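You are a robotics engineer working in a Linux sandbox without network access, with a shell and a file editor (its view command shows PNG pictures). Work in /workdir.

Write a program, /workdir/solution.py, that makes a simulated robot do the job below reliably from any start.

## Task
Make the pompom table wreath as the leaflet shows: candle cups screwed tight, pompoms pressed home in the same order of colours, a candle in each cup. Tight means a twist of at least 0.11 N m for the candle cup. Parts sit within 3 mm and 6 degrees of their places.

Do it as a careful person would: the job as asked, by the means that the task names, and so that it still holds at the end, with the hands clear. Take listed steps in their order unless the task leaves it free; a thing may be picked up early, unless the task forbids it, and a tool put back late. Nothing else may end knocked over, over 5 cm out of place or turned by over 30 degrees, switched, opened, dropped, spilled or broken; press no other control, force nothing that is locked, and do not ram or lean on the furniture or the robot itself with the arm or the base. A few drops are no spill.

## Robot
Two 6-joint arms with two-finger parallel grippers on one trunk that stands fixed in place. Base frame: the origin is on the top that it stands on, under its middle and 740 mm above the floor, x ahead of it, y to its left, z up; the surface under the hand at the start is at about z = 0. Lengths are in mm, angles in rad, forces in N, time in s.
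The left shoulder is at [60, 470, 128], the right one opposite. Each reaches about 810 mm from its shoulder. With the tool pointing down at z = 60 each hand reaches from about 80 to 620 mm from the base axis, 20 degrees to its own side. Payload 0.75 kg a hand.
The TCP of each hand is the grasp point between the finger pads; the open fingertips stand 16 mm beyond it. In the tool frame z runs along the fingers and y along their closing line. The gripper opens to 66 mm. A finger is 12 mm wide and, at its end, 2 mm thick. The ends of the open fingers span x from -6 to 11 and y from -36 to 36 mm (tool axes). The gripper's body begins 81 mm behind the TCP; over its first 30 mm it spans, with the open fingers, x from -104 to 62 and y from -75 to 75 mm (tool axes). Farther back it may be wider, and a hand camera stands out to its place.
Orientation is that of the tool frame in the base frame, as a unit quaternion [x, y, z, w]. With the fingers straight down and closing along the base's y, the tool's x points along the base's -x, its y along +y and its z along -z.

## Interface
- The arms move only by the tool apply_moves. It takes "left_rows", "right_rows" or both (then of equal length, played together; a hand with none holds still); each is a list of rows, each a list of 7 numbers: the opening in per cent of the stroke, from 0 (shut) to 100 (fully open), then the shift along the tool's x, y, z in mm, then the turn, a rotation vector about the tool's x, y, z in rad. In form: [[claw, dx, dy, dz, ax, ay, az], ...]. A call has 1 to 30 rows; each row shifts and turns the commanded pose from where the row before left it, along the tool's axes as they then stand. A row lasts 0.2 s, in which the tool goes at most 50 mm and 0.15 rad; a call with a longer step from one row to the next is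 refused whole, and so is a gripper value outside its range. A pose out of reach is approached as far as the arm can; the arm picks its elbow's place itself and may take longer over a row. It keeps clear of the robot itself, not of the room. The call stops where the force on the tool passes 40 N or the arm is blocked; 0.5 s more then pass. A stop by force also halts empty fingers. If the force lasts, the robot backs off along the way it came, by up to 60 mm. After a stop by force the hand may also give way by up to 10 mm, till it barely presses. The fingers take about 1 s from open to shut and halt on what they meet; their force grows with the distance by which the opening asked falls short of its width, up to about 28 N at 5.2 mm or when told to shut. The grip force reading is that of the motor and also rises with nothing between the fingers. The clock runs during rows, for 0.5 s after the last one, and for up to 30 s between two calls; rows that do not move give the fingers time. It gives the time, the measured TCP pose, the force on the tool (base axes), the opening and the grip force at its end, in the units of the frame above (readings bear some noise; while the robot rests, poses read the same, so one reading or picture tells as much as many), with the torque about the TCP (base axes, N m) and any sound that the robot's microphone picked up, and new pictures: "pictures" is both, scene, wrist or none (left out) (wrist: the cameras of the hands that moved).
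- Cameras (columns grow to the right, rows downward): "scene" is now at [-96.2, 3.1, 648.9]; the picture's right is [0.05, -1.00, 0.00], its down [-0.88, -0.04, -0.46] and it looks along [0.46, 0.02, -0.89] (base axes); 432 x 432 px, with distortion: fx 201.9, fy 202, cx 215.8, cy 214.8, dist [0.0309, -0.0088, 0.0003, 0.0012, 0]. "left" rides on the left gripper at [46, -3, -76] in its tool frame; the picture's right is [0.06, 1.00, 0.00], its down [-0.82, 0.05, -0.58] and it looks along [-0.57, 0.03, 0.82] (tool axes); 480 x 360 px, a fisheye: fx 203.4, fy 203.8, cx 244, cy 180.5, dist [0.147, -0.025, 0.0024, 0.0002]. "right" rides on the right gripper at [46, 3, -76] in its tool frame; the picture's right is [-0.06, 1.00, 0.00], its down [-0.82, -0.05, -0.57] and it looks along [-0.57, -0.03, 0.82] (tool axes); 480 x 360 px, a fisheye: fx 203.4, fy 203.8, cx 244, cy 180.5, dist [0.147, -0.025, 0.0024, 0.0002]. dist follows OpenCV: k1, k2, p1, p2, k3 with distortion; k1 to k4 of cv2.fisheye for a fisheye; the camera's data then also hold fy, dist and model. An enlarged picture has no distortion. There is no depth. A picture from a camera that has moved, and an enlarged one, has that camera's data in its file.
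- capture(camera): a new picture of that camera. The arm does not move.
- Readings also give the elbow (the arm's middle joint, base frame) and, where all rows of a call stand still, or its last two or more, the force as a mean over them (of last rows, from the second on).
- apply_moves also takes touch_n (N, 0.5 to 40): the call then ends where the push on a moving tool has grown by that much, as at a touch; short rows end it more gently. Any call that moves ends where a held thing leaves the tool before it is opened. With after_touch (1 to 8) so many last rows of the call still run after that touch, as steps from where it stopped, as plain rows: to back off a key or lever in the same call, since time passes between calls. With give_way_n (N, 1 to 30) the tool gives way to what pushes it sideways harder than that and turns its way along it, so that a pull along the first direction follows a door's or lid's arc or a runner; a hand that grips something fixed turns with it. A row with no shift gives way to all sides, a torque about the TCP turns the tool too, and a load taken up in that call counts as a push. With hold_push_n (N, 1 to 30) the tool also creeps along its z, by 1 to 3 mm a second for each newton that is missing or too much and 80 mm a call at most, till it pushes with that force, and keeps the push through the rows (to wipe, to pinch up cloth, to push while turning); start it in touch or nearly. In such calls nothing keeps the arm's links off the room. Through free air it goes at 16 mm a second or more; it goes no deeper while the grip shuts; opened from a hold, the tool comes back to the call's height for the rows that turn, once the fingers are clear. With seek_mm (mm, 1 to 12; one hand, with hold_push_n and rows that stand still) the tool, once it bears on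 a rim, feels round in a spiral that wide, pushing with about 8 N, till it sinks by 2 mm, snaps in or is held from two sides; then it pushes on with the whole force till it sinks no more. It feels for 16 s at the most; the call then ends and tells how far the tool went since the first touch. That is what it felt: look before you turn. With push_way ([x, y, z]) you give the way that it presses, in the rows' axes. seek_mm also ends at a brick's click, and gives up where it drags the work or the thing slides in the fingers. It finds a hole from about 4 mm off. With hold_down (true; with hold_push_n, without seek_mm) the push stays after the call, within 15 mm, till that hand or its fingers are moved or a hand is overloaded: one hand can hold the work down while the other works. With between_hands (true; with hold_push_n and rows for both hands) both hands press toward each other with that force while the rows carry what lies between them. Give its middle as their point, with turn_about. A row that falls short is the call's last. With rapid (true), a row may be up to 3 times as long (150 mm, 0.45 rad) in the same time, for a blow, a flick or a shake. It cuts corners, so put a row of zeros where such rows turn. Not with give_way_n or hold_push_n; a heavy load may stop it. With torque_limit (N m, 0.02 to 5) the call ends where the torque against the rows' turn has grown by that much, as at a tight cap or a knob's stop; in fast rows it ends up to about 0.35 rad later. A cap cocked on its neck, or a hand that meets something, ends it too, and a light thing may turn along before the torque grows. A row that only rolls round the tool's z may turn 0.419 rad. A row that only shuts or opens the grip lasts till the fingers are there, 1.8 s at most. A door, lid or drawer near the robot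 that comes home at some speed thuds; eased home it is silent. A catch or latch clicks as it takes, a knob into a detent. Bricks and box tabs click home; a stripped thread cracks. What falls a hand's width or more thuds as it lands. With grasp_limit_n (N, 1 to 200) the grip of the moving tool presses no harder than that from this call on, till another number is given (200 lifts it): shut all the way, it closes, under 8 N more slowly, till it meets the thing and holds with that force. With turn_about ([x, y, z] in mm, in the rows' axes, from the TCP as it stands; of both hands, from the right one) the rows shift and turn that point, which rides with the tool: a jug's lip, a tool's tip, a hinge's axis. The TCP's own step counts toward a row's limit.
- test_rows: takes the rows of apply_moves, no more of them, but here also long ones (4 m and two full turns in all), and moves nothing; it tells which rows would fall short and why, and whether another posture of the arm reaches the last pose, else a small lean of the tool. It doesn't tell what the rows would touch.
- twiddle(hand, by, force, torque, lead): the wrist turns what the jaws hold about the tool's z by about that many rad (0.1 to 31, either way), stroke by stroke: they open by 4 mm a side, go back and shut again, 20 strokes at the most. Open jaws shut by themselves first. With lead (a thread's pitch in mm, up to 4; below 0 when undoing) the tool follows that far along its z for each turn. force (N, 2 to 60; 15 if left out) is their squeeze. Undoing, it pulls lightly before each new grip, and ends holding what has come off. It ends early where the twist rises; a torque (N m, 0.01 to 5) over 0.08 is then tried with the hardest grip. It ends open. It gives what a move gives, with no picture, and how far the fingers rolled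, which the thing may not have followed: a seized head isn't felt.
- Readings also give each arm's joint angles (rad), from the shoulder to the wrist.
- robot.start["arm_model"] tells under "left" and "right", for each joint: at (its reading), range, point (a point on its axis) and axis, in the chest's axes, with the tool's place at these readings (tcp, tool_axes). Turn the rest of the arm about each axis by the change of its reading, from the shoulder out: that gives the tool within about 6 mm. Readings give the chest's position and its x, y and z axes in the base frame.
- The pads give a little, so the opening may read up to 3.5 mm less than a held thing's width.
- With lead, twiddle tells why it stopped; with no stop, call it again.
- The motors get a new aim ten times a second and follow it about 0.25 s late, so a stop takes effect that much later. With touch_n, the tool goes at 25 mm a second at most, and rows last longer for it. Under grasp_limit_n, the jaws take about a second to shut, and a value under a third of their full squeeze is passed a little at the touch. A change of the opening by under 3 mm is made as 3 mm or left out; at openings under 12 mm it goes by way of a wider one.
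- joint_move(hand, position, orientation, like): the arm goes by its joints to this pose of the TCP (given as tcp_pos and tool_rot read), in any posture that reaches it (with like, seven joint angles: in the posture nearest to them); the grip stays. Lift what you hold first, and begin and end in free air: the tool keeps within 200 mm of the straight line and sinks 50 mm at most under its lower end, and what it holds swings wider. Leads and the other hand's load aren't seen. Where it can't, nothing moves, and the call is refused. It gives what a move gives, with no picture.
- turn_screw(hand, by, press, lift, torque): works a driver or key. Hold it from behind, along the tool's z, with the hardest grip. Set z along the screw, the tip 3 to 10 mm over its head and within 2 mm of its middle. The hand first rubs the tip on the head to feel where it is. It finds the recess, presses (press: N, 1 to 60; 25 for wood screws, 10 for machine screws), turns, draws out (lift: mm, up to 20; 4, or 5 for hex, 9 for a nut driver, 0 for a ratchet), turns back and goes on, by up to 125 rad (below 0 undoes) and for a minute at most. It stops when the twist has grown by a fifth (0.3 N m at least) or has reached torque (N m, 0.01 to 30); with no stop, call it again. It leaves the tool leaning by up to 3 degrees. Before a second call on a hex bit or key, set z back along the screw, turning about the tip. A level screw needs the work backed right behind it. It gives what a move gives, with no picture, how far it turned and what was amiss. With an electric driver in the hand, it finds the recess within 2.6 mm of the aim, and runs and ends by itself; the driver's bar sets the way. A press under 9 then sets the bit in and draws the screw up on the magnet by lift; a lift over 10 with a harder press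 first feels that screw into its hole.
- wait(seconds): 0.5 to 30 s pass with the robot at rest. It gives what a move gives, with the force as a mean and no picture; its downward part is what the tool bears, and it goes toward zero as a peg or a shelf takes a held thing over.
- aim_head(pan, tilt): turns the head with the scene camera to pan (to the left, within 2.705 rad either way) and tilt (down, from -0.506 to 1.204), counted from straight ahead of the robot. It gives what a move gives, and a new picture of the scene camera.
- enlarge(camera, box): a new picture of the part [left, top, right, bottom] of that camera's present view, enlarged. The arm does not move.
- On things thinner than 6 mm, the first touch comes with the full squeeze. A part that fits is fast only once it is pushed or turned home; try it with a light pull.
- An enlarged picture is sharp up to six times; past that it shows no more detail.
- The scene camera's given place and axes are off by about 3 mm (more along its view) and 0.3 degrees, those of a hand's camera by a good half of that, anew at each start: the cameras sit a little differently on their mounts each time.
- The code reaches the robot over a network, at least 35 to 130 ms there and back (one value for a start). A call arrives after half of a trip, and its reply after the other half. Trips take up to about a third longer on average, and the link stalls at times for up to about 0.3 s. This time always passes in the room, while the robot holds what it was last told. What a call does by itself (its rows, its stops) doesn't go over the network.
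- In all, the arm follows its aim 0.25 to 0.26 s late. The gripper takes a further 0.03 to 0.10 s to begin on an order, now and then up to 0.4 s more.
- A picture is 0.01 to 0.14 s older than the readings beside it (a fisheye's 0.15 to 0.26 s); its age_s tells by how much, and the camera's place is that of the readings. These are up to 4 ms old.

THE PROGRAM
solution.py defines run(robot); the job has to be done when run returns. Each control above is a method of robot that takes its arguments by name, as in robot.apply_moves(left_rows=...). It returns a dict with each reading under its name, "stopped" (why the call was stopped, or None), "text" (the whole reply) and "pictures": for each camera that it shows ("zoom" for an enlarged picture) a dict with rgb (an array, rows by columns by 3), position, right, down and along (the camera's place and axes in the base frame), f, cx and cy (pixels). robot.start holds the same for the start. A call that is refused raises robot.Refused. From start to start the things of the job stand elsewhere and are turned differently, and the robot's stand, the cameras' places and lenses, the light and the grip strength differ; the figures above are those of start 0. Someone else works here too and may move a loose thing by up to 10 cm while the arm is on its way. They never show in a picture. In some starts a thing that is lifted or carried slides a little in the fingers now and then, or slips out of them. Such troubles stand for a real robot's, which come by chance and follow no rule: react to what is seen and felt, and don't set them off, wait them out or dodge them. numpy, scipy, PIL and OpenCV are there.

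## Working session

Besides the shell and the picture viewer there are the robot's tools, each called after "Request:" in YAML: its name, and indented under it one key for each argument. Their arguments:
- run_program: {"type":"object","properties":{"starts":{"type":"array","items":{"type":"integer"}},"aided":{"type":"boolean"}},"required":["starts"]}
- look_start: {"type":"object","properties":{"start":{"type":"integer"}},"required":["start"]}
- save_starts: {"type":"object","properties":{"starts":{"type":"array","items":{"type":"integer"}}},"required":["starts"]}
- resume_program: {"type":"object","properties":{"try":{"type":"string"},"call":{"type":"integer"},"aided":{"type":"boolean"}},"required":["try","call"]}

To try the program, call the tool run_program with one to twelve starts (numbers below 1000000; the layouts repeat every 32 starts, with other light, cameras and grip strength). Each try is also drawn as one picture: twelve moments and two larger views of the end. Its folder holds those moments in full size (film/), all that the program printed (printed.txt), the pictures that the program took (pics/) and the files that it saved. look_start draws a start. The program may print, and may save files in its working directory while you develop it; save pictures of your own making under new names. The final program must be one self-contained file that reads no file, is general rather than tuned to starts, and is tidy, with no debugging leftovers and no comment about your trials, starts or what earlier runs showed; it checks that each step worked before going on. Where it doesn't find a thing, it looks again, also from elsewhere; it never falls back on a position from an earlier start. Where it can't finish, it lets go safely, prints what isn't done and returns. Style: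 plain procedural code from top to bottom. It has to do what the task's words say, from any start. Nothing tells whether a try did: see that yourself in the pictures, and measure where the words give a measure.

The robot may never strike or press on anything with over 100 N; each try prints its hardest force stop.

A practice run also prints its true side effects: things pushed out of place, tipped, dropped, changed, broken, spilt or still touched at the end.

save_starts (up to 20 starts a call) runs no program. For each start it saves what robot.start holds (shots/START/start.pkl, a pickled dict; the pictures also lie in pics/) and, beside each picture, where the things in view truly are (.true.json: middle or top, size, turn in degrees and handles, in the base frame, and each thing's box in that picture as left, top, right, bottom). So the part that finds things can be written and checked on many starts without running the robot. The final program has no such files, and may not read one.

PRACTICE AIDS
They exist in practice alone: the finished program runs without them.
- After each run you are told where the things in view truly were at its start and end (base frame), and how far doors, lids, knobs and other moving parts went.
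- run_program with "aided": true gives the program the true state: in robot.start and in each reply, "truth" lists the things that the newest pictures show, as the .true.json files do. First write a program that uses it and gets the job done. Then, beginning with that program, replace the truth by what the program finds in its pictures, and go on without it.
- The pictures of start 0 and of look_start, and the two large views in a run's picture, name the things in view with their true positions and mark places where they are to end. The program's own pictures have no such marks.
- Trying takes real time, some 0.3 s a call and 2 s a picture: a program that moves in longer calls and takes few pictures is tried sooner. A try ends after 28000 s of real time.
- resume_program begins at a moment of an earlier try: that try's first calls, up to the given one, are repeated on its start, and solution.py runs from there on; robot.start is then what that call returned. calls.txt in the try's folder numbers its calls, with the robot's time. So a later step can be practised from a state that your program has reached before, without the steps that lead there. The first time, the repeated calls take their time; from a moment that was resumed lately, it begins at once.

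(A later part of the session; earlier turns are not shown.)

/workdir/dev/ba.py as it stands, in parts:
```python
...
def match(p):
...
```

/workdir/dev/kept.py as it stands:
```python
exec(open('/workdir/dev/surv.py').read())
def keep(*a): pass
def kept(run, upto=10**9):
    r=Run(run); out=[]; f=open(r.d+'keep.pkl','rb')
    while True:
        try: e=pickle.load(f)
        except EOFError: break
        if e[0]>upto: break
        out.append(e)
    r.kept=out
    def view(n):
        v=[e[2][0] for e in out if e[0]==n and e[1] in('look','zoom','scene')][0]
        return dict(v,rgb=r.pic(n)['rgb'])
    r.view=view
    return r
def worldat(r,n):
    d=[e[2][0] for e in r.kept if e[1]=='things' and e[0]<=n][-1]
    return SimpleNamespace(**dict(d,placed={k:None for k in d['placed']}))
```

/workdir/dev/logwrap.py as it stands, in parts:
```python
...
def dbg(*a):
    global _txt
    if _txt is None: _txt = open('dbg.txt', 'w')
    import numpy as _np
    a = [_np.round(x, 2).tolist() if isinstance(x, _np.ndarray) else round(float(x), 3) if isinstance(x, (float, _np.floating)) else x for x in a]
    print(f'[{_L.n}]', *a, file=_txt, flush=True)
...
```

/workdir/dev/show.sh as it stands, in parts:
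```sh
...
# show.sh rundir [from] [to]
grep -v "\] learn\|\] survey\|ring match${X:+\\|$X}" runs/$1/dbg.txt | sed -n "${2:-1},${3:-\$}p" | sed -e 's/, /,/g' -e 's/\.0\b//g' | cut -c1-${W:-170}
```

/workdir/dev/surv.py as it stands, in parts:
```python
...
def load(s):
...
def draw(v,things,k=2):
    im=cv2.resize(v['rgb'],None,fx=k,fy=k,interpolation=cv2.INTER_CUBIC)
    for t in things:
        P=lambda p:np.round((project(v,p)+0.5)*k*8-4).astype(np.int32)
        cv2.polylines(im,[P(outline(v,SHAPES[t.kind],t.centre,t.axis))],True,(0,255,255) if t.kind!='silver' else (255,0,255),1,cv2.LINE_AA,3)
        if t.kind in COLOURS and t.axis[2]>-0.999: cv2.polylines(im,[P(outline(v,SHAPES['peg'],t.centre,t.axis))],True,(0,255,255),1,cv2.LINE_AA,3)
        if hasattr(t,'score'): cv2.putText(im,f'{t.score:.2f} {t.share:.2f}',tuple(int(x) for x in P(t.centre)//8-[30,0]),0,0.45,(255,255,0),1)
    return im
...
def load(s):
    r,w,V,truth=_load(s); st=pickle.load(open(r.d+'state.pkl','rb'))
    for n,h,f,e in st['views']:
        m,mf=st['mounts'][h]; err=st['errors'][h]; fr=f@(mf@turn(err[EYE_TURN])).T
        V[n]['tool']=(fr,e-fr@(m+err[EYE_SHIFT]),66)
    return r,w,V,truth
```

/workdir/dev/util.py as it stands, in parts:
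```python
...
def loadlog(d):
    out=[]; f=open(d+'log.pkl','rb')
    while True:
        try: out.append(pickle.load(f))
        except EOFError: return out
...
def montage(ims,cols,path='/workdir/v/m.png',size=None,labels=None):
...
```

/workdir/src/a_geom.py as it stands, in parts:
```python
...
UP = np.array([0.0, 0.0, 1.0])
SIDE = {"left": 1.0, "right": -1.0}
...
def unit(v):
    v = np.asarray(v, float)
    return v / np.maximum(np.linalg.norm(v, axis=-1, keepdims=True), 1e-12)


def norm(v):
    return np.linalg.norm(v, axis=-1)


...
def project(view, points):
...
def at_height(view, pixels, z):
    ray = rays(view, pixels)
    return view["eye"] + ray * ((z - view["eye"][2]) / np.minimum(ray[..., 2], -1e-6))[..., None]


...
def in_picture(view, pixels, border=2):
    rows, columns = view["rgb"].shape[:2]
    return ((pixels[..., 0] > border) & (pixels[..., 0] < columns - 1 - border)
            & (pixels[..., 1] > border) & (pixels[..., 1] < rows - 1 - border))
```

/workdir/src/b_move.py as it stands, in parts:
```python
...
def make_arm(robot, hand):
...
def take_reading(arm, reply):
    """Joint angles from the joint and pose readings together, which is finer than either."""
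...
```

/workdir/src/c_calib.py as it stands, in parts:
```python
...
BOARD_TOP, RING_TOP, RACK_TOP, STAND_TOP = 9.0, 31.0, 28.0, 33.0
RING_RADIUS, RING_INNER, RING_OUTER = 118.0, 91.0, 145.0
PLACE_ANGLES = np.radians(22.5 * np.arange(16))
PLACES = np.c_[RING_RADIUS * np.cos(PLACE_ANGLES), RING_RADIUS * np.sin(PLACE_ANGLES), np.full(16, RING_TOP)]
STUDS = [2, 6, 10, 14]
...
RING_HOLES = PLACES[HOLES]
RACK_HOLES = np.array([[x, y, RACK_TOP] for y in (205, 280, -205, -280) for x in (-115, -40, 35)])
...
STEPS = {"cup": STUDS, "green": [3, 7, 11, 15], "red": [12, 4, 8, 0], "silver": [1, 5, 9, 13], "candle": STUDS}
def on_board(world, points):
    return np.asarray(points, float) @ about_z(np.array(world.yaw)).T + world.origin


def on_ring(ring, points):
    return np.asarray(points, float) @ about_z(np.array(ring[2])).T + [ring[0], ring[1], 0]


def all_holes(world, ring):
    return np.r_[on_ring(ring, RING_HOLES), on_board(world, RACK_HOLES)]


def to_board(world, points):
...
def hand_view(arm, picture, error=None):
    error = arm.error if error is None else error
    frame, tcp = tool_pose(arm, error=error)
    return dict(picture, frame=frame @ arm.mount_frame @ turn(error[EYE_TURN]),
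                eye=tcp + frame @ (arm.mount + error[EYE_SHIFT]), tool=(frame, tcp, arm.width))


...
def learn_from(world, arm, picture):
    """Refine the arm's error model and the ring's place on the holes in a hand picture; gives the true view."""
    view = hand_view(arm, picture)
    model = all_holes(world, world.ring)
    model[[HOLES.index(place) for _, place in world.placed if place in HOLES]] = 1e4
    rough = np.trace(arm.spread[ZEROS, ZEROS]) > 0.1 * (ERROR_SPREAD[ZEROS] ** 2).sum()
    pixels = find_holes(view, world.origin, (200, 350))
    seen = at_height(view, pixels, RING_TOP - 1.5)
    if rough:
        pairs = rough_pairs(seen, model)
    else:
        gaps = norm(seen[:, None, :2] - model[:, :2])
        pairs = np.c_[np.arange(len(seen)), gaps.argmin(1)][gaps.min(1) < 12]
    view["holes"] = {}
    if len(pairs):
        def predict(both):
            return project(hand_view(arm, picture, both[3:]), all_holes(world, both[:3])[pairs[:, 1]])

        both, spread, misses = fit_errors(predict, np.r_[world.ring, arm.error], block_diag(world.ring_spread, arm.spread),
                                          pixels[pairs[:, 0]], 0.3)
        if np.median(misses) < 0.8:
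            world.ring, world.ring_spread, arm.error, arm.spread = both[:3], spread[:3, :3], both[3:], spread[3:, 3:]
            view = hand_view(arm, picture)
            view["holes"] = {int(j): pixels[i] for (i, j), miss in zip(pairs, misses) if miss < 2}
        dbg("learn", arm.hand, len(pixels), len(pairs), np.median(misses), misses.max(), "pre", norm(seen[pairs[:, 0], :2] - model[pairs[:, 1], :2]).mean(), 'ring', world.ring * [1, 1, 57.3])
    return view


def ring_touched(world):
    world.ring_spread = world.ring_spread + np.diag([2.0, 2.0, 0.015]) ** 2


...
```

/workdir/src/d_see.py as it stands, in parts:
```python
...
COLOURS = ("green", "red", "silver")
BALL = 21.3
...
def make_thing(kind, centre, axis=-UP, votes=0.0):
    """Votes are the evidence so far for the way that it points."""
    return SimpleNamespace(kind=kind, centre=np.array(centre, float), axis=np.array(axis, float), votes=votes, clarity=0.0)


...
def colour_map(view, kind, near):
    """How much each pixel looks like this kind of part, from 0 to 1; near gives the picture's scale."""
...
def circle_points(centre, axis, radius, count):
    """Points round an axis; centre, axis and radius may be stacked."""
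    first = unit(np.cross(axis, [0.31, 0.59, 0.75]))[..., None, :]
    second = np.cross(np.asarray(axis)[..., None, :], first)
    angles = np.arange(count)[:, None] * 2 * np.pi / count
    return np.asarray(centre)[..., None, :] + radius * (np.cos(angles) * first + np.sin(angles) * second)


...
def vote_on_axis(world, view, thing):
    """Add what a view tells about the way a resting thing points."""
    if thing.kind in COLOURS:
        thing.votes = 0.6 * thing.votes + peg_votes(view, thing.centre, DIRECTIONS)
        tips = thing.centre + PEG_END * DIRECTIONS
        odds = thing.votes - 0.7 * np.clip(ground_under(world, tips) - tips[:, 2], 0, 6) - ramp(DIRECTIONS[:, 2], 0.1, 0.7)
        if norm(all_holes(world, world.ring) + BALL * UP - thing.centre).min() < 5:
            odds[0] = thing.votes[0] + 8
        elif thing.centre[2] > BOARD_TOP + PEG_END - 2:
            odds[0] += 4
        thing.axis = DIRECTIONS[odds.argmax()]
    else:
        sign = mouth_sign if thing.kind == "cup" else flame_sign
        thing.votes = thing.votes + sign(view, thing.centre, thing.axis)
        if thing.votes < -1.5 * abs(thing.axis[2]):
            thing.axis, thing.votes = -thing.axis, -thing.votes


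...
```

```bash
cd /workdir; cat > t8.py <<'EOF'
exec(open('/workdir/dev/kept.py').read())
ims=[];lab=[]
for s in (9,16,14,7,12,4):
    r=kept(f'016_start{s}'); w=worldat(r,10**9); cnt=0
    for k,e in enumerate(r.kept[:-1]):
        if e[1]=='look' and r.kept[k+1][1]=='zoom' and r.kept[k+1][0]==e[0]+1:
            v=r.view(e[0]); z=r.view(e[0]+1)
            for j,p in v['holes'].items():
                top=RING_TOP if j<12 else RACK_TOP
                c=at_height(v,p,top); q=project(z,c)
                if in_picture(z,q,40) and cnt<4:
                    el=np.degrees(np.arcsin(unit(v['eye']-c)[2]))
                    if el>68: continue
                    sc=z['f']/norm(c-z['eye']); h=8*sc; M=np.array([[100/h,0,100-q[0]*100/h],[0,100/h,100-q[1]*100/h]])
                    im=cv2.warpAffine(z['rgb'],M,(200,200),flags=cv2.INTER_CUBIC)
                    for R in (3.2,4.2):
                        P=project(z,circle_points(c,UP,R,16))@M[:,:2].T+M[:,2]
                        for x in P: cv2.circle(im,tuple(np.round(x).astype(int)),1,(0,255,255),-1)
                    d=project(z,c+3*unit((v['eye']-c)*[1,1,0]))@M[:,:2].T+M[:,2]
                    cv2.line(im,(100,100),tuple(d.astype(int)),(0,255,0),1)
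                    ims.append(im); lab.append(f'{s}:{e[0]} el{el:.0f}'); cnt+=1
montage(ims[:18],6,labels=lab)
EOF
python3 t8.py
```

```text
(no output)
```

View /workdir/v/m.png

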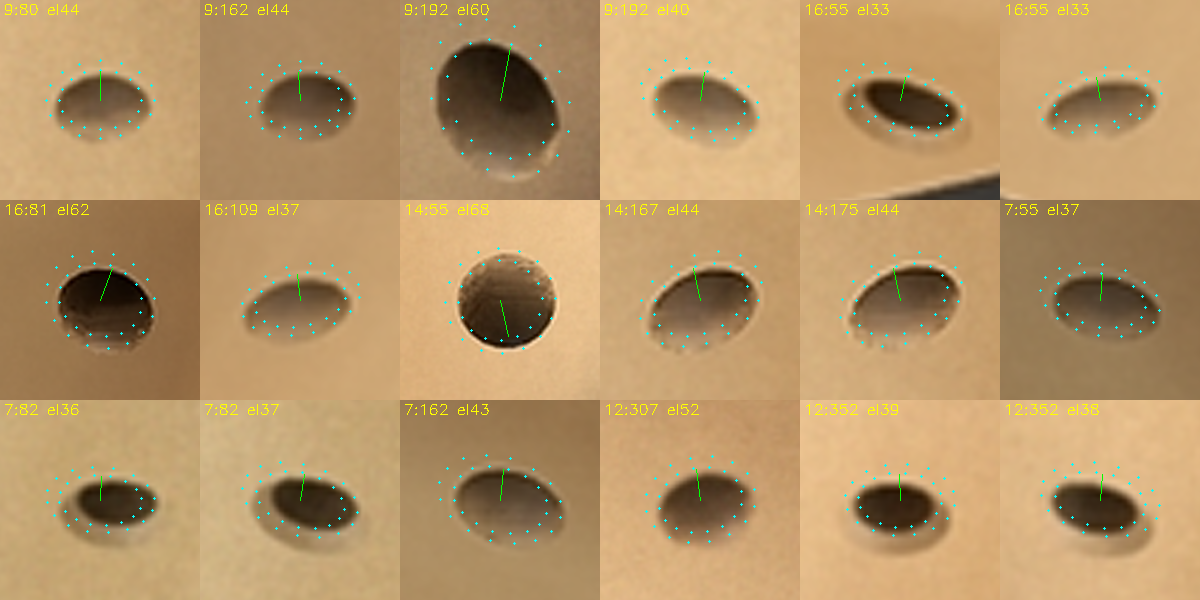

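```bash
cd /workdir; python3 - <<'EOF'
def sub(f,a,b):
    s=open(f).read(); assert s.count(a)==1,(f,a,s.count(a)); open(f,'w').write(s.replace(a,b))
c='src/c_calib.py'
sub(c,'''def all_holes(world, ring):
    return np.r_[on_ring(ring, RING_HOLES), on_board(world, RACK_HOLES)]
''','''def all_holes(world, ring):
    """The middles of the dark spots that the holes make, which lie a little below their rims."""
    return np.r_[on_ring(ring, RING_HOLES) - CHAMFER * UP, on_board(world, RACK_HOLES) - 0.6 * UP]
''')
sub(c,"RING_RADIUS, RING_INNER, RING_OUTER = 118.0, 91.0, 145.0\n","RING_RADIUS, RING_INNER, RING_OUTER = 118.0, 91.0, 145.0\nCHAMFER = 1.2\n")
s=open(c).read().replace('RING_TOP - 1.5)','RING_TOP - 2)'); open(c,'w').write(s)
sub('src/d_see.py',"all_holes(world, world.ring) + BALL * UP - thing.centre","all_holes(world, world.ring) + (BALL + 1.5) * UP - thing.centre")
EOF
cat > dev/replay.py <<'EOF'
exec(open('/workdir/dev/kept.py').read())
import sys,re
def replay(d):
    """Re-run the arms' learning over a log; yields (run, n, tag, arm, view, world)."""
    r=kept(d); w=worldat(r,10**9); w.placed={}; w.ring=np.r_[w.origin[:2],w.yaw]; w.ring_spread=np.diag([.2,.2,.001])**2
    rob=SimpleNamespace(start=dict(r.by[0][3])); arms={h:make_arm(rob,h) for h in SIDE}
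    K={}
    for e in r.kept: K.setdefault(e[0],[]).append(e)
    for n,name,kw,rep,t in r.log[1:]:
        if 'refused' in rep: continue
        for h in SIDE:
            if (h+'_rows' in kw or kw.get('hand')==h) : take_reading(arms[h],rep)
        tags=[e[1] for e in K.get(n,[])]
        if 'things' in tags:
            ring=[e for e in K[n] if e[1]=='things'][0][2][0]['ring']
            if norm((ring-w.ring)*[1,1,118])>6: w.ring=ring; w.ring_spread=np.diag([4,4,.03])**2
        if 'look' in tags:
            a=arms[kw['camera']]; take_reading(a,r.by[n-1][3])
            if n>55: ring_touched(w)
            yield r,n,'look',a,learn_from(w,a,r.pic(n)),w,K[n]
        elif 'zoom' in tags:
            a=arms[kw['camera']]; yield r,n,'load' if 'load' in tags else 'zoom',a,hand_view(a,r.pic(n)),w,K[n]
EOF
cat > t9.py <<'EOF'
exec(open('/workdir/dev/replay.py').read())
rows=[]; views=[]
for s in sys.argv[2:]:
    last=None
    for r,n,tag,a,v,w,K in replay(f'016_start{s}'):
        cy=max(t['centre'][1] for t in r.by[0][3]['truth'] if 'battery' in t['name'])-365
        if tag=='load':
            th,prior=[e for e in K if e[1]=='load'][0][2]; of,ot,_=K[0][2][0]['tool']; fr,tcp,_=v['tool']
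            mv=lambda x:make_thing(x.kind,tcp+fr@(of.T@(x.centre-ot)),fr@of.T@x.axis)
            last=dict(s=s,n=n,view=v,th=mv(th),prior=mv(prior),truth=None); views.append(last)
        elif tag=='look' and last and n<last['n']+6 and len(v['holes'])>=3:
            name='pompom' if last['th'].kind in COLOURS else last['th'].kind; f2,t2,_=v['tool']
            P=lambda t:on_board(w,np.array(t['centre'])-[384,cy,0])
            tr=[t for t in r.by[n][3]['truth'] if name in t['name'] and norm(P(t)-t2)<25]
            if tr:
                fr,tcp,_=last['view']['tool']; last['truth']=tcp+fr@(f2.T@(P(tr[0])+8*UP*(name=='pompom')-t2))
pickle.dump(views,open(sys.argv[1],'wb'))
EOF
(python3 t9.py la.pkl 0 4 7 9 10 & python3 t9.py lb.pkl 14 16 27 5 11; wait); cat > t10.py <<'EOF'
exec(open('/workdir/dev/kept.py').read())
V=pickle.load(open('la.pkl','rb'))+pickle.load(open('lb.pkl','rb'))
F=lambda v:np.round(v,2)
for kind in STEPS:
    E=[];Pr=[];seen=set()
    for x in V:
        if x['th'].kind!=kind: continue
        fr,tcp,_=x['view']['tool']; s=unit(x['th'].centre-x['view']['eye']); M=np.array([s,np.cross(fr[:,1],s),fr[:,1]])
        fresh=norm(x['th'].centre-x['prior'].centre)>0.4
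        if x['truth'] is not None and fresh: E.append(M@(x['th'].centre-x['truth']))
        if fresh: Pr.append(M@(x['th'].centre-x['prior'].centre))
    if Pr: print(kind,len(E),'est-truth',F(np.mean(E,0)) if E else '',F(np.std(E,0)) if E else '','| est-prior',len(Pr),F(np.median(Pr,0)),F(1.48*np.median(abs(Pr-np.median(Pr,0)),0)))
EOF
python3 t10.py
```

```text
cup 6 est-truth [ 1.24 -0.44  0.21] [0.61 0.39 0.21] | est-prior 15 [-2.37 -0.45  0.13] [6.19 0.76 0.15]
green 23 est-truth [ 1.4  -0.42  0.23] [0.64 0.53 0.45] | est-prior 34 [-0.29 -0.45  0.3 ] [1.6  0.77 0.21]
red 22 est-truth [ 1.63 -0.44  0.28] [0.59 0.31 0.45] | est-prior 39 [-0.25 -0.29  0.11] [1.21 0.74 0.26]
silver 0 est-truth   | est-prior 30 [-2.42 -0.21  0.28] [1.86 0.59 0.27]
```

```bash
cd /workdir; cat > t11.py <<'EOF'
exec(open('/workdir/dev/kept.py').read())
V=pickle.load(open('la.pkl','rb'))+pickle.load(open('lb.pkl','rb'))
S=[x for x in V if x['th'].kind=='silver']
ims=[];lab=[]
for x in S[::4][:6]:
    ims.append(draw(x['view'],[x['th']],1)); lab.append(f"{x['s']}:{x['n']}")
for x in S[::4][:6]:
    ims.append(colour_map(x['view'],'silver',x['th'].centre)*255); lab.append('')
o=[0,1,2,6,7,8,3,4,5]
montage([ims[i] for i in o],3,size=(400,400),labels=[lab[i] for i in o])
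EOF
python3 t11.py
```

```text
(no output)
```

View /workdir/v/m.png

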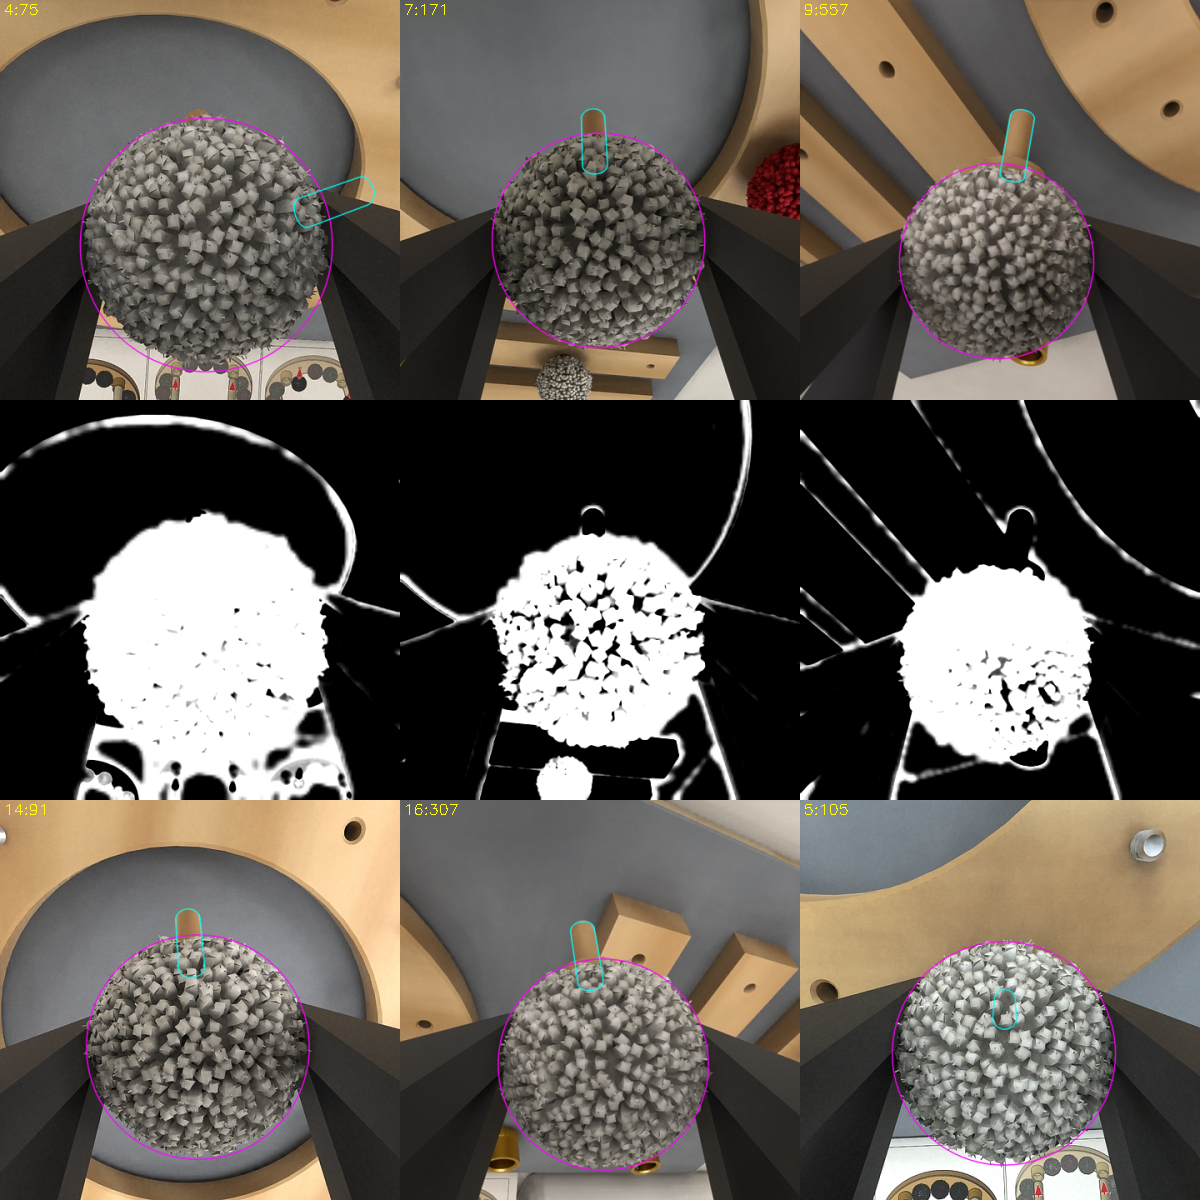

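```bash
cd /workdir; cat > dev/span.sh <<'EOF'
#!/bin/bash
# span.sh run from to
awk -v a=$2 -v b=$3 '{n=substr($1,2)+0} n>=a&&n<=b' runs/$1/dbg.txt | grep -v "${X:-\] learn\|\] survey\|screw\|press}" | sed -e 's/, /,/g' -e 's/\.0\b//g' | cut -c1-${W:-150}
EOF
chmod +x dev/span.sh; cat > dev/txt.py <<'EOF'
import sys; sys.path.insert(0,'/workdir/dev')
from util import *
log=loadlog('/workdir/runs/'+sys.argv[1]+'/')
for n,name,kw,d,t in log[int(sys.argv[2]):int(sys.argv[3])+1]:
    h='left' if 'left_rows' in kw or kw.get('hand')=='left' else 'right'
    if name in('apply_moves','joint_move'): print(n,name,h[0],len(kw.get(h+'_rows',[])),d.get('clock'),d.get(h+'_tcp_pos'),np.delete(d[h+'_joint angles'],2).round(2).tolist(),d.get(h+'_gripper_width'),d.get('stopped'),[l[:200] for l in d['text'].splitlines() if not l.startswith(('left','right','chest','head','clock'))])
EOF
python3 dev/txt.py 016_start16 133 140; dev/span.sh 016_start16 133 140; python3 dev/txt.py 016_start5 336 341; dev/span.sh 016_start5 300 370; echo; dev/span.sh 016_start3 453 470; dev/span.sh 016_start16 458 500
```

```text
133 apply_moves l 5 185.5 [489.8, 68.2, 109.4] [0.85, 0.65, 1.06, -0.32, 1.14, 0.96] 12.7 None []
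134 apply_moves l 17 190.4 [213.4, 412.6, 87.6] [1.03, -0.16, 2.49, -0.54, 1.45, -0.09] 57.4 None []
138 apply_moves l 11 194.1 [203.8, 417.8, 81.6] [0.88, -0.25, 2.5, -0.41, 1.39, -0.21] 57.4 None []
139 joint_move l 0 194.9 [203.7, 417.8, 81.5] [0.88, -0.25, 2.5, -0.41, 1.39, -0.21] 57.4 None []
140 apply_moves l 10 197.5 [204.6, 417.7, 171.1] [0.89, -0.42, 2.31, -0.41, 1.73, -0.37] 57.4 None []
[133] FASTENED silver 1 True 185.5
[133] PICK left gre(-158.2,392.5,30.3 T91/117 c2) 6.838 True 56 0
[137] refine 1 gre(-147.9,396.6,30.4 T91/117 c2) TRUE(-153,404,31 T90/118)
[137] PICK left gre(-147.9,396.6,30.4 T91/117 c2) 9.915 False 96 0
[139] TROUBLE the arm fell short
337 apply_moves l 1 543.6 [165.0, 20.8, 95.5] [1.09, 0.94, 0.81, 0.73, 2.12, -1.93] 41.2 None []
338 apply_moves l 9 545.3 [164.4, 20.8, 137.3] [1.09, 0.9, 0.75, 0.78, 2.19, -1.84] 41.2 None []
339 apply_moves l 26 551.2 [331.6, 524.5, 212.6] [-0.18, -0.26, 1.9, -0.02, 1.51, -0.19] 41.2 None []
340 joint_move l 0 552.1 [331.6, 524.3, 212.6] [-0.18, -0.26, 1.9, -0.02, 1.51, -0.19] 41.2 None []
341 apply_moves l 1 552.9 [331.5, 524.3, 212.6] [-0.18, -0.26, 1.9, -0.02, 1.51, -0.19] 41.2 None []
[302] load silver 0.775 [2.45,0,2.83] [4.08,0.27,-1.33]
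[302]   axis 0.775 40 0 33.633 -0.008
[302] DELIVER left silver 5 0.631
[305] mouth [-0.01,0,0] sil(-159.1,64.6,93.7 c0)  [-0.8,-0.24]
[308] feel [0.77,-0.77,0.44] [0,0.7,9.5]
[309] feel [-0.97,0.59,-3.67] [2.2,0.9,3.3]
[310] feel [-0.88,1.15,-4.68] [1.2,-0.4,1.6]
[311] in [-0.93,0.86,-6.79]
[315] stands 0.947 [-3.34,0.26,3.03] False 
[319] FASTENED silver 5 True 510.3
[319] PICK left gre(142.3,268.6,30.1 T95/-87 c1.9) 8.237 False 72 0
[323] refine 0.976 gre(141.6,268.6,30.2 T89/-81 c1.9) TRUE(143,260,31 T90/-83)
[328] grip 41.2 True 56 [0.08,0.95,2.31]
[333] load green 0.843 [1.96,0,5.38] [0.7,0.06,6.26]
[333]   axis 0.843 56 0.199 58.039 0.246
[333] DELIVER left green 7 4.97
[336] TROUBLE the place for the green part isn't where it was
[340] TROUBLE the arm fell short
[354] ring match 8.926 [264.09,-23.53,0.03] [265.56,-24.58,0.03]
[365] load green 1 [0.7,0.06,6.26] [1.22,0.09,5.43]
[365]   axis 0.592 58.039 0.246 57.754 0.24
[365] DELIVER left green 7 4.889
[368] TROUBLE the place for the green part isn't where it was

[453] FASTENED green 11 True 617.5
[453] PICK right gre(-120.4,-423.5,30.3 T99/93 c1.8) 4.37 True 48 0
[458] refine 1 gre(-120.7,-423.4,30.1 T96/90 c1.8) TRUE(-121,-415,31 T90/91)
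[463] grip 38.9 True 48 [1.19,0.34,-1.94]
[465] TROUBLE no clear way
[458] FASTENED silver 9 True 667.4
[459] PICK left gre(-147.7,397.9,30.4 T96/123 c2) 26.112 False 96 0
[463] refine 0.88 gre(-147.2,397,30.2 T93/120 c2) TRUE(-152,405,31 T90/118)
[463] TROUBLE the green part can't be gripped where it lies
[477] ring match 10.979 [383.7,22.26,0.02] [382.35,22,0.02]
[477] PICK left gre(-147.6,398,30.2 T96/123 c2) 30.103 False 96 0
[481] refine 0.885 gre(-147.3,397,30.2 T93/120 c2) TRUE(-152,405,31 T90/118)
[481] TROUBLE the green part can't be gripped where it lies
[495] ring match 10.983 [383.62,22.16,0.02] [382.35,22,0.02]
[495] PICK left gre(-147.6,398,30.2 T96/123 c2) 34.11 False 96 0
[499] refine 0.882 gre(-147.2,397.2,30.4 T93/120 c2) TRUE(-152,405,31 T90/118)
[499] TROUBLE the green part can't be gripped where it lies
```

```bash
cd /workdir; python3 - <<'EOF'
import sys,re; sys.path.insert(0,'/workdir/dev')
from util import *
log=loadlog('/workdir/runs/016_start16/')
print([l[:300] for l in log[138][3]['text'].splitlines() if not l.startswith('right')][:6], log[138][3].keys())
for s in (5,11,3,12,4,7,9,10,14,16,0,27):
    prev=None;o=[]
    for l in open(f'/workdir/runs/016_start{s}/dbg.txt'):
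        if '] learn' in l:
            v=np.array(eval(l.split('ring')[1])); n=l.split()[0]
            if prev is None or np.linalg.norm((v-prev)*[1,1,2])>4: o.append(n+str(v.round().astype(int).tolist())); prev=v
    print(s,*o)
EOF
```

```text
['clock: 194.1', 'left_tcp_pos: [203.8, 417.8, 81.6]', 'left_tool_rot: [0.566, 0.766, 0.254, -0.168]', 'left_force: [1.9, -2.9, -1.3]', 'left_ft_torque: [0.03, -0.05, 0.04]', 'left_gripper_width: 57.4'] dict_keys(['stopped', 'text', 'clock', 'left_tcp_pos', 'left_tool_rot', 'left_force', 'left_ft_torque', 'left_gripper_width', 'left_grip_force', 'left_joint angles', 'left_elbow', 'left hand out of reach, approached as far as the arm can', 'right_tcp_pos', 'right_tool_rot', 'right_force', 'right_ft_torque', 'right_gripper_width', 'right_grip_force', 'right_joint angles', 'right_elbow', "left joints allow a turn about the tool's z of", 'chest position', 'chest axes', 'head pan, tilt', 'truth', 'pictures'])
5 [23][379, 16, 0] [175][266, -26, 1]
11 [23][387, 20, 0] [649][348, -5, -15]
3 [23][382, -35, 0] [62][378, -31, 4] [278][373, -31, 2]
12 [23][384, 68, 0] [148][379, 70, 1] [209][366, 54, -9]
4 [32][385, 17, 0]
7 [23][387, 22, 0]
9 [23][382, 25, 0] [429][380, 26, -2]
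10 [27][381, 22, 0]
14 [23][387, 19, 0] [234][384, 17, -1]
16 [23][386, 24, 0] [446][382, 22, 1]
0 [27][384, 22, 0]
27 [23][385, 24, 0]
```

```bash
cd /workdir; python3 - <<'EOF'
import sys,re; sys.path.insert(0,'/workdir/dev')
from util import *
log=loadlog('/workdir/runs/016_start16/')
print([l[:400] for l in log[138][3]['text'].splitlines() if 'reach' in l or 'allow' in l])
import collections
C=collections.Counter()
for d in glob.glob('/workdir/runs/016_*/'):
    for e in loadlog(d):
        for k,v in e[3].items():
            if 'reach' in k: print(d[-8:],e[0],str(v)[:150])
            if not re.match('left_|right_|chest|head pan|truth|pict|text|clock|stopped',k): C[k[:40]+(str(v)[:30] if k=='heard' else '')]+=1
print(C)
EOF
X='screw\|survey' W=140 dev/span.sh 016_start5 126 176; X='screw\|survey' dev/span.sh 016_start11 600 650
```

```text
["left hand out of reach, approached as far as the arm can: row 3 (row 3: the arm would meet the robot's body; short by 4.0 mm and 0.07 rad)", "left joints allow a turn about the tool's z of: [2.793, -3.142]"]
start16/ 138 row 3 (row 3: the arm would meet the robot's body; short by 4.0 mm and 0.07 rad)
_start5/ 338 row 5 (row 5: joint 5 at its end (1 is at the shoulder); short by 12.0 mm and 0.0 rad)
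Counter({'right joints allow a turn about the tool': 1869, "left joints allow a turn about the tool'": 1613, 'taken': 589, 'heardsnap': 66, '6.02 times; it has an f, cx and cy of it': 60, '3.80 times; it has an f, cx and cy of it': 54, '5.92 times; it has an f, cx and cy of it': 49, '4.36 times; it has an f, cx and cy of it': 42, '4.79 times; it has an f, cx and cy of it': 41, '4.66 times; it has an f, cx and cy of it': 40, '5.34 times; it has an f, cx and cy of it': 39, '6.01 times; it has an f, cx and cy of it': 37, '5.21 times; it has an f, cx and cy of it': 36, '4.04 times; it has an f, cx and cy of it': 35, '6.04 times; it has an f, cx and cy of it': 33, '4.47 times; it has an f, cx and cy of it': 33, '4.64 times; it has an f, cx and cy of it': 33, '5.86 times; it has an f, cx and cy of it': 29, '5.28 times; it has an f, cx and cy of it': 28, '3.56 times; it has an f, cx and cy of it': 28, '5.43 times; it has an f, cx and cy of it': 28, '4.31 times; it has an f, cx and cy of it': 27, '5.22 times; it has an f, cx and cy of it': 26, '4.72 times; it has an f, cx and cy of it': 26, '3.17 times; it has an f, cx and cy of it': 26, '5.48 times; it has an f, cx and cy of it': 25, '5.29 times; it has an f, cx and cy of it': 25, '3.57 times; it has an f, cx and cy of it': 24, '3.68 times; it has an f, cx and cy of it': 23, '4.46 times; it has an f, cx and cy of it': 23, '3.53 times; it has an f, cx and cy of it': 23, '4.70 times; it has an f, cx and cy of it': 23, '6.03 times; it has an f, cx and cy of it': 20, '2.65 times; it has an f, cx and cy of it': 19, '5.70 times; it has an f, cx and cy of it': 18, '3.66 times; it has an f, cx and cy of it': 18, '5.11 times; it has an f, cx and cy of it': 17, '4.62 times; it has an f, cx and cy of it': 17, '3.71 times; it has an f, cx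 and cy of it': 17, '4.82 times; it has an f, cx and cy of it': 17, '4.65 times; it has an f, cx and cy of it': 17, '4.08 times; it has an f, cx and cy of it': 16, '5.07 times; it has an f, cx and cy of it': 16, '5.52 times; it has an f, cx and cy of it': 16, '3.42 times; it has an f, cx and cy of it': 15, '3.72 times; it has an f, cx and cy of it': 15, '3.70 times; it has an f, cx and cy of it': 15, '5.75 times; it has an f, cx and cy of it': 15, '3.86 times; it has an f, cx and cy of it': 15, '4.58 times; it has an f, cx and cy of it': 15, '5.00 times; it has an f, cx and cy of it': 15, '4.93 times; it has an f, cx and cy of it': 14, '3.10 times; it has an f, cx and cy of it': 14, '4.92 times; it has an f, cx and cy of it': 14, '3.39 times; it has an f, cx and cy of it': 14, '3.13 times; it has an f, cx and cy of it': 14, '4.40 times; it has an f, cx and cy of it': 14, '5.04 times; it has an f, cx and cy of it': 14, '4.35 times; it has an f, cx and cy of it': 14, '3.83 times; it has an f, cx and cy of it': 14, '3.32 times; it has an f, cx and cy of it': 13, '3.11 times; it has an f, cx and cy of it': 13, '2.79 times; it has an f, cx and cy of it': 13, '2.95 times; it has an f, cx and cy of it': 13, '3.46 times; it has an f, cx and cy of it': 13, '3.36 times; it has an f, cx and cy of it': 13, '3.99 times; it has an f, cx and cy of it': 13, '3.84 times; it has an f, cx and cy of it': 13, '4.05 times; it has an f, cx and cy of it': 13, '5.37 times; it has an f, cx and cy of it': 13, '3.00 times; it has an f, cx and cy of it': 13, 'arm_model': 12, '4.56 times; it has an f, cx and cy of it': 12, '4.11 times; it has an f, cx and cy of it': 12, '4.67 times; it has an f, cx and cy of it': 12, '4.13 times; it has an f, cx and cy of it': 12, '4.19 times; it has an f, cx and cy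 of it': 12, '4.48 times; it has an f, cx and cy of it': 12, '2.96 times; it has an f, cx and cy of it': 12, '5.64 times; it has an f, cx and cy of it': 12, '4.95 times; it has an f, cx and cy of it': 12, '3.03 times; it has an f, cx and cy of it': 12, '3.94 times; it has an f, cx and cy of it': 12, '5.14 times; it has an f, cx and cy of it': 12, '4.26 times; it has an f, cx and cy of it': 12, '3.65 times; it has an f, cx and cy of it': 12, '2.98 times; it has an f, cx and cy of it': 12, '4.28 times; it has an f, cx and cy of it': 12, '4.37 times; it has an f, cx and cy of it': 12, '4.38 times; it has an f, cx and cy of it': 12, '3.73 times; it has an f, cx and cy of it': 12, '5.36 times; it has an f, cx and cy of it': 12, '5.23 times; it has an f, cx and cy of it': 12, '5.40 times; it has an f, cx and cy of it': 12, '6.06 times; it has an f, cx and cy of it': 12, '5.88 times; it has an f, cx and cy of it': 12, '5.46 times; it has an f, cx and cy of it': 12, '5.16 times; it has an f, cx and cy of it': 12, '4.51 times; it has an f, cx and cy of it': 12, '4.07 times; it has an f, cx and cy of it': 12, '4.80 times; it has an f, cx and cy of it': 12, '5.94 times; it has an f, cx and cy of it': 12, '5.85 times; it has an f, cx and cy of it': 12, '5.30 times; it has an f, cx and cy of it': 12, '2.47 times; it has an f, cx and cy of it': 11, '3.04 times; it has an f, cx and cy of it': 11, '2.89 times; it has an f, cx and cy of it': 11, '5.78 times; it has an f, cx and cy of it': 11, '5.81 times; it has an f, cx and cy of it': 11, '5.26 times; it has an f, cx and cy of it': 11, '3.22 times; it has an f, cx and cy of it': 11, '3.88 times; it has an f, cx and cy of it': 11, '4.18 times; it has an f, cx and cy of it': 11, '2.51 times; it has an f, cx and cy of it': 11, '6.05 times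; it has an f, cx and cy of it': 11, '5.39 times; it has an f, cx and cy of it': 11, '3.64 times; it has an f, cx and cy of it': 10, '3.51 times; it has an f, cx and cy of it': 10, '2.48 times; it has an f, cx and cy of it': 10, '2.58 times; it has an f, cx and cy of it': 10, '3.95 times; it has an f, cx and cy of it': 10, '5.05 times; it has an f, cx and cy of it': 10, '4.77 times; it has an f, cx and cy of it': 10, '6.08 times; it has an f, cx and cy of it': 10, '2.43 times; it has an f, cx and cy of it': 9, '2.60 times; it has an f, cx and cy of it': 9, '2.56 times; it has an f, cx and cy of it': 9, '2.81 times; it has an f, cx and cy of it': 9, '5.42 times; it has an f, cx and cy of it': 9, '4.88 times; it has an f, cx and cy of it': 9, '2.71 times; it has an f, cx and cy of it': 9, '5.55 times; it has an f, cx and cy of it': 8, '4.97 times; it has an f, cx and cy of it': 8, '4.24 times; it has an f, cx and cy of it': 8, '2.54 times; it has an f, cx and cy of it': 8, '3.55 times; it has an f, cx and cy of it': 8, '4.20 times; it has an f, cx and cy of it': 7, '3.61 times; it has an f, cx and cy of it': 7, '2.52 times; it has an f, cx and cy of it': 7, '3.62 times; it has an f, cx and cy of it': 7, '2.32 times; it has an f, cx and cy of it': 7, '4.73 times; it has an f, cx and cy of it': 6, '5.49 times; it has an f, cx and cy of it': 6, '5.13 times; it has an f, cx and cy of it': 6, '2.41 times; it has an f, cx and cy of it': 6, '4.10 times; it has an f, cx and cy of it': 6, '4.41 times; it has an f, cx and cy of it': 6, '2.27 times; it has an f, cx and cy of it': 6, '2.29 times; it has an f, cx and cy of it': 6, '3.48 times; it has an f, cx and cy of it': 5, '2.53 times; it has an f, cx and cy of it': 5, '5.89 times; it has an f, cx and cy of it': 5, '3.50 times; it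 has an f, cx and cy of it': 5, '2.20 times; it has an f, cx and cy of it': 5, '3.59 times; it has an f, cx and cy of it': 5, '2.36 times; it has an f, cx and cy of it': 5, '2.31 times; it has an f, cx and cy of it': 5, '3.30 times; it has an f, cx and cy of it': 5, '3.25 times; it has an f, cx and cy of it': 4, '3.38 times; it has an f, cx and cy of it': 4, '2.26 times; it has an f, cx and cy of it': 4, '3.67 times; it has an f, cx and cy of it': 4, '2.62 times; it has an f, cx and cy of it': 4, '2.59 times; it has an f, cx and cy of it': 4, '2.28 times; it has an f, cx and cy of it': 4, '2.46 times; it has an f, cx and cy of it': 4, '2.42 times; it has an f, cx and cy of it': 4, '2.57 times; it has an f, cx and cy of it': 4, '2.61 times; it has an f, cx and cy of it': 4, '3.07 times; it has an f, cx and cy of it': 3, '3.27 times; it has an f, cx and cy of it': 3, '3.12 times; it has an f, cx and cy of it': 3, '3.54 times; it has an f, cx and cy of it': 3, '2.33 times; it has an f, cx and cy of it': 3, '2.45 times; it has an f, cx and cy of it': 3, '2.50 times; it has an f, cx and cy of it': 3, '2.55 times; it has an f, cx and cy of it': 3, '2.49 times; it has an f, cx and cy of it': 3, '2.21 times; it has an f, cx and cy of it': 3, '2.17 times; it has an f, cx and cy of it': 3, '2.73 times; it has an f, cx and cy of it': 3, '2.76 times; it has an f, cx and cy of it': 3, '2.75 times; it has an f, cx and cy of it': 3, '2.64 times; it has an f, cx and cy of it': 3, '3.41 times; it has an f, cx and cy of it': 2, '2.35 times; it has an f, cx and cy of it': 2, '3.28 times; it has an f, cx and cy of it': 2, '3.18 times; it has an f, cx and cy of it': 2, '3.52 times; it has an f, cx and cy of it': 2, '3.35 times; it has an f, cx and cy of it': 2, '2.25 times; it has an f, cx and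 cy of it': 2, '3.44 times; it has an f, cx and cy of it': 2, '3.47 times; it has an f, cx and cy of it': 2, '2.69 times; it has an f, cx and cy of it': 2, '2.85 times; it has an f, cx and cy of it': 2, '2.70 times; it has an f, cx and cy of it': 2, '2.44 times; it has an f, cx and cy of it': 2, '2.24 times; it has an f, cx and cy of it': 2, '2.23 times; it has an f, cx and cy of it': 2, '2.12 times; it has an f, cx and cy of it': 2, '2.38 times; it has an f, cx and cy of it': 2, '4.86 times; it has an f, cx and cy of it': 2, '2.63 times; it has an f, cx and cy of it': 2, 'left hand out of reach, approached as fa': 2, '3.24 times; it has an f, cx and cy of it': 2, '2.37 times; it has an f, cx and cy of it': 2, '3.08 times; it has an f, cx and cy of it': 2, '3.21 times; it has an f, cx and cy of it': 2, '3.31 times; it has an f, cx and cy of it': 2, '3.16 times; it has an f, cx and cy of it': 1, '3.43 times; it has an f, cx and cy of it': 1, '2.15 times; it has an f, cx and cy of it': 1, '4.98 times; it has an f, cx and cy of it': 1, '4.39 times; it has an f, cx and cy of it': 1, '3.76 times; it has an f, cx and cy of it': 1, '5.24 times; it has an f, cx and cy of it': 1, '5.62 times; it has an f, cx and cy of it': 1, '5.57 times; it has an f, cx and cy of it': 1, '5.10 times; it has an f, cx and cy of it': 1, '3.40 times; it has an f, cx and cy of it': 1, '2.13 times; it has an f, cx and cy of it': 1, '2.72 times; it has an f, cx and cy of it': 1, '3.37 times; it has an f, cx and cy of it': 1, '5.63 times; it has an f, cx and cy of it': 1, '2.18 times; it has an f, cx and cy of it': 1, '3.74 times; it has an f, cx and cy of it': 1, '2.34 times; it has an f, cx and cy of it': 1, '2.74 times; it has an f, cx and cy of it': 1, '3.29 times; it has an f, cx and cy of it': 1,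 '3.90 times; it has an f, cx and cy of it': 1, '2.08 times; it has an f, cx and cy of it': 1, '2.40 times; it has an f, cx and cy of it': 1, '2.68 times; it has an f, cx and cy of it': 1, '3.69 times; it has an f, cx and cy of it': 1, '3.09 times; it has an f, cx and cy of it': 1, '4.91 times; it has an f, cx and cy of it': 1, '4.34 times; it has an f, cx and cy of it': 1, '3.97 times; it has an f, cx and cy of it': 1, '2.66 times; it has an f, cx and cy of it': 1, '2.39 times; it has an f, cx and cy of it': 1, '3.89 times; it has an f, cx and cy of it': 1, '2.87 times; it has an f, cx and cy of it': 1, '2.80 times; it has an f, cx and cy of it': 1, '3.63 times; it has an f, cx and cy of it': 1, '2.19 times; it has an f, cx and cy of it': 1, '3.58 times; it has an f, cx and cy of it': 1, '3.93 times; it has an f, cx and cy of it': 1, '4.52 times; it has an f, cx and cy of it': 1, '3.92 times; it has an f, cx and cy of it': 1, '5.12 times; it has an f, cx and cy of it': 1, '5.56 times; it has an f, cx and cy of it': 1, '4.50 times; it has an f, cx and cy of it': 1, '3.26 times; it has an f, cx and cy of it': 1, '3.60 times; it has an f, cx and cy of it': 1, '2.94 times; it has an f, cx and cy of it': 1, '2.97 times; it has an f, cx and cy of it': 1, '2.92 times; it has an f, cx and cy of it': 1, '3.15 times; it has an f, cx and cy of it': 1, '2.67 times; it has an f, cx and cy of it': 1})
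[129] PICK left sil(-253.1,183.9,22 T68/69 c1) 1.527 True 32 0
[132] learn left 3 3 0.128 0.259 pre 1.746 ring [376.71,14.56,-0.94]
[133] refine 1 sil(-261.8,187.1,21.5 T67/58 c1) 
[133] PICK left sil(-261.8,187.1,21.5 T67/58 c1) 1.465 True 40 0
[137] refine 0.988 sil(-262,186.8,21.3 T67/58 c1) 
[139] grip 40.3 True 40 [-0.13,-0.75,0.44]
[143] load silver 0.83 [2.83,-0,3.71] [4.33,0.36,-0.75]
[143]   axis 0.745 40 -0.199 38.082 -0.229
[143] DELIVER left silver 1 0.788
[146] TROUBLE the place for the silver part isn't where it was
[161] ring match 7.908 [265.83,-25.36,0.02] [376.71,14.56,-0.02]
[161] ring match 8.958 [265.83,-25.36,0.02] [265.83,-25.36,0.02]
[172] load silver 0.851 [4.33,0.36,-0.75] [4.41,0.82,-7.16]
[172]   axis 0.851 38.082 -0.229 42.075 -0.371
[172] DELIVER left silver 1 5.988
[175] learn left 3 3 0.18 1.023 pre 4.508 ring [265.95,-25.66,1.01]
[175] mouth [-0.06,0.02,0] sil(-3.4,7.1,89.2 c0)  [-0.73,0.28]
[600] load silver 0.964 [3.76,0.3,1.4] [5.65,0.33,5.27]
[600]   axis 0.151 33.892 -0.037 56.908 0.637
[600] REST 0.494 sil(-262.4,-320.4,22 T68/-111 c0)
[605] PICK right sil(-262.4,-320.4,22 T68/-111 c1) 1.024 True 32 0
[609] refine 1 sil(-262.9,-313.6,21.4 T66/-67 c1) 
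[613] grip 40.3 True 32 [0.4,-0.45,-1.61]
[617] load silver 0.922 [2.93,0,1.33] [3.17,-0.11,0.46]
[617]   axis 0.922 32 0 48.812 0.013
[617] DELIVER right silver 13 1.95
[620] TROUBLE the place for the silver part isn't where it was
[635] ring match 10.228 [350.41,-5.68,-0.25] [386.04,19.19,-0.02]
[635] ring match 10.94 [349.63,-5.4,-0.25] [350.41,-5.68,-0.25]
[646] load silver 1 [3.17,-0.11,0.46] [4.14,-0.12,-1.84]
[646]   axis 0.996 48.812 0.013 46.916 0.015
[646] DELIVER right silver 13 1.661
[649] learn right 4 4 0.139 0.459 pre 3.512 ring [348.25,-5.34,-14.65]
[649] mouth [0.11,-0.03,0] sil(-21.9,-143.8,93 c0)  [0.57,-0.38]
```

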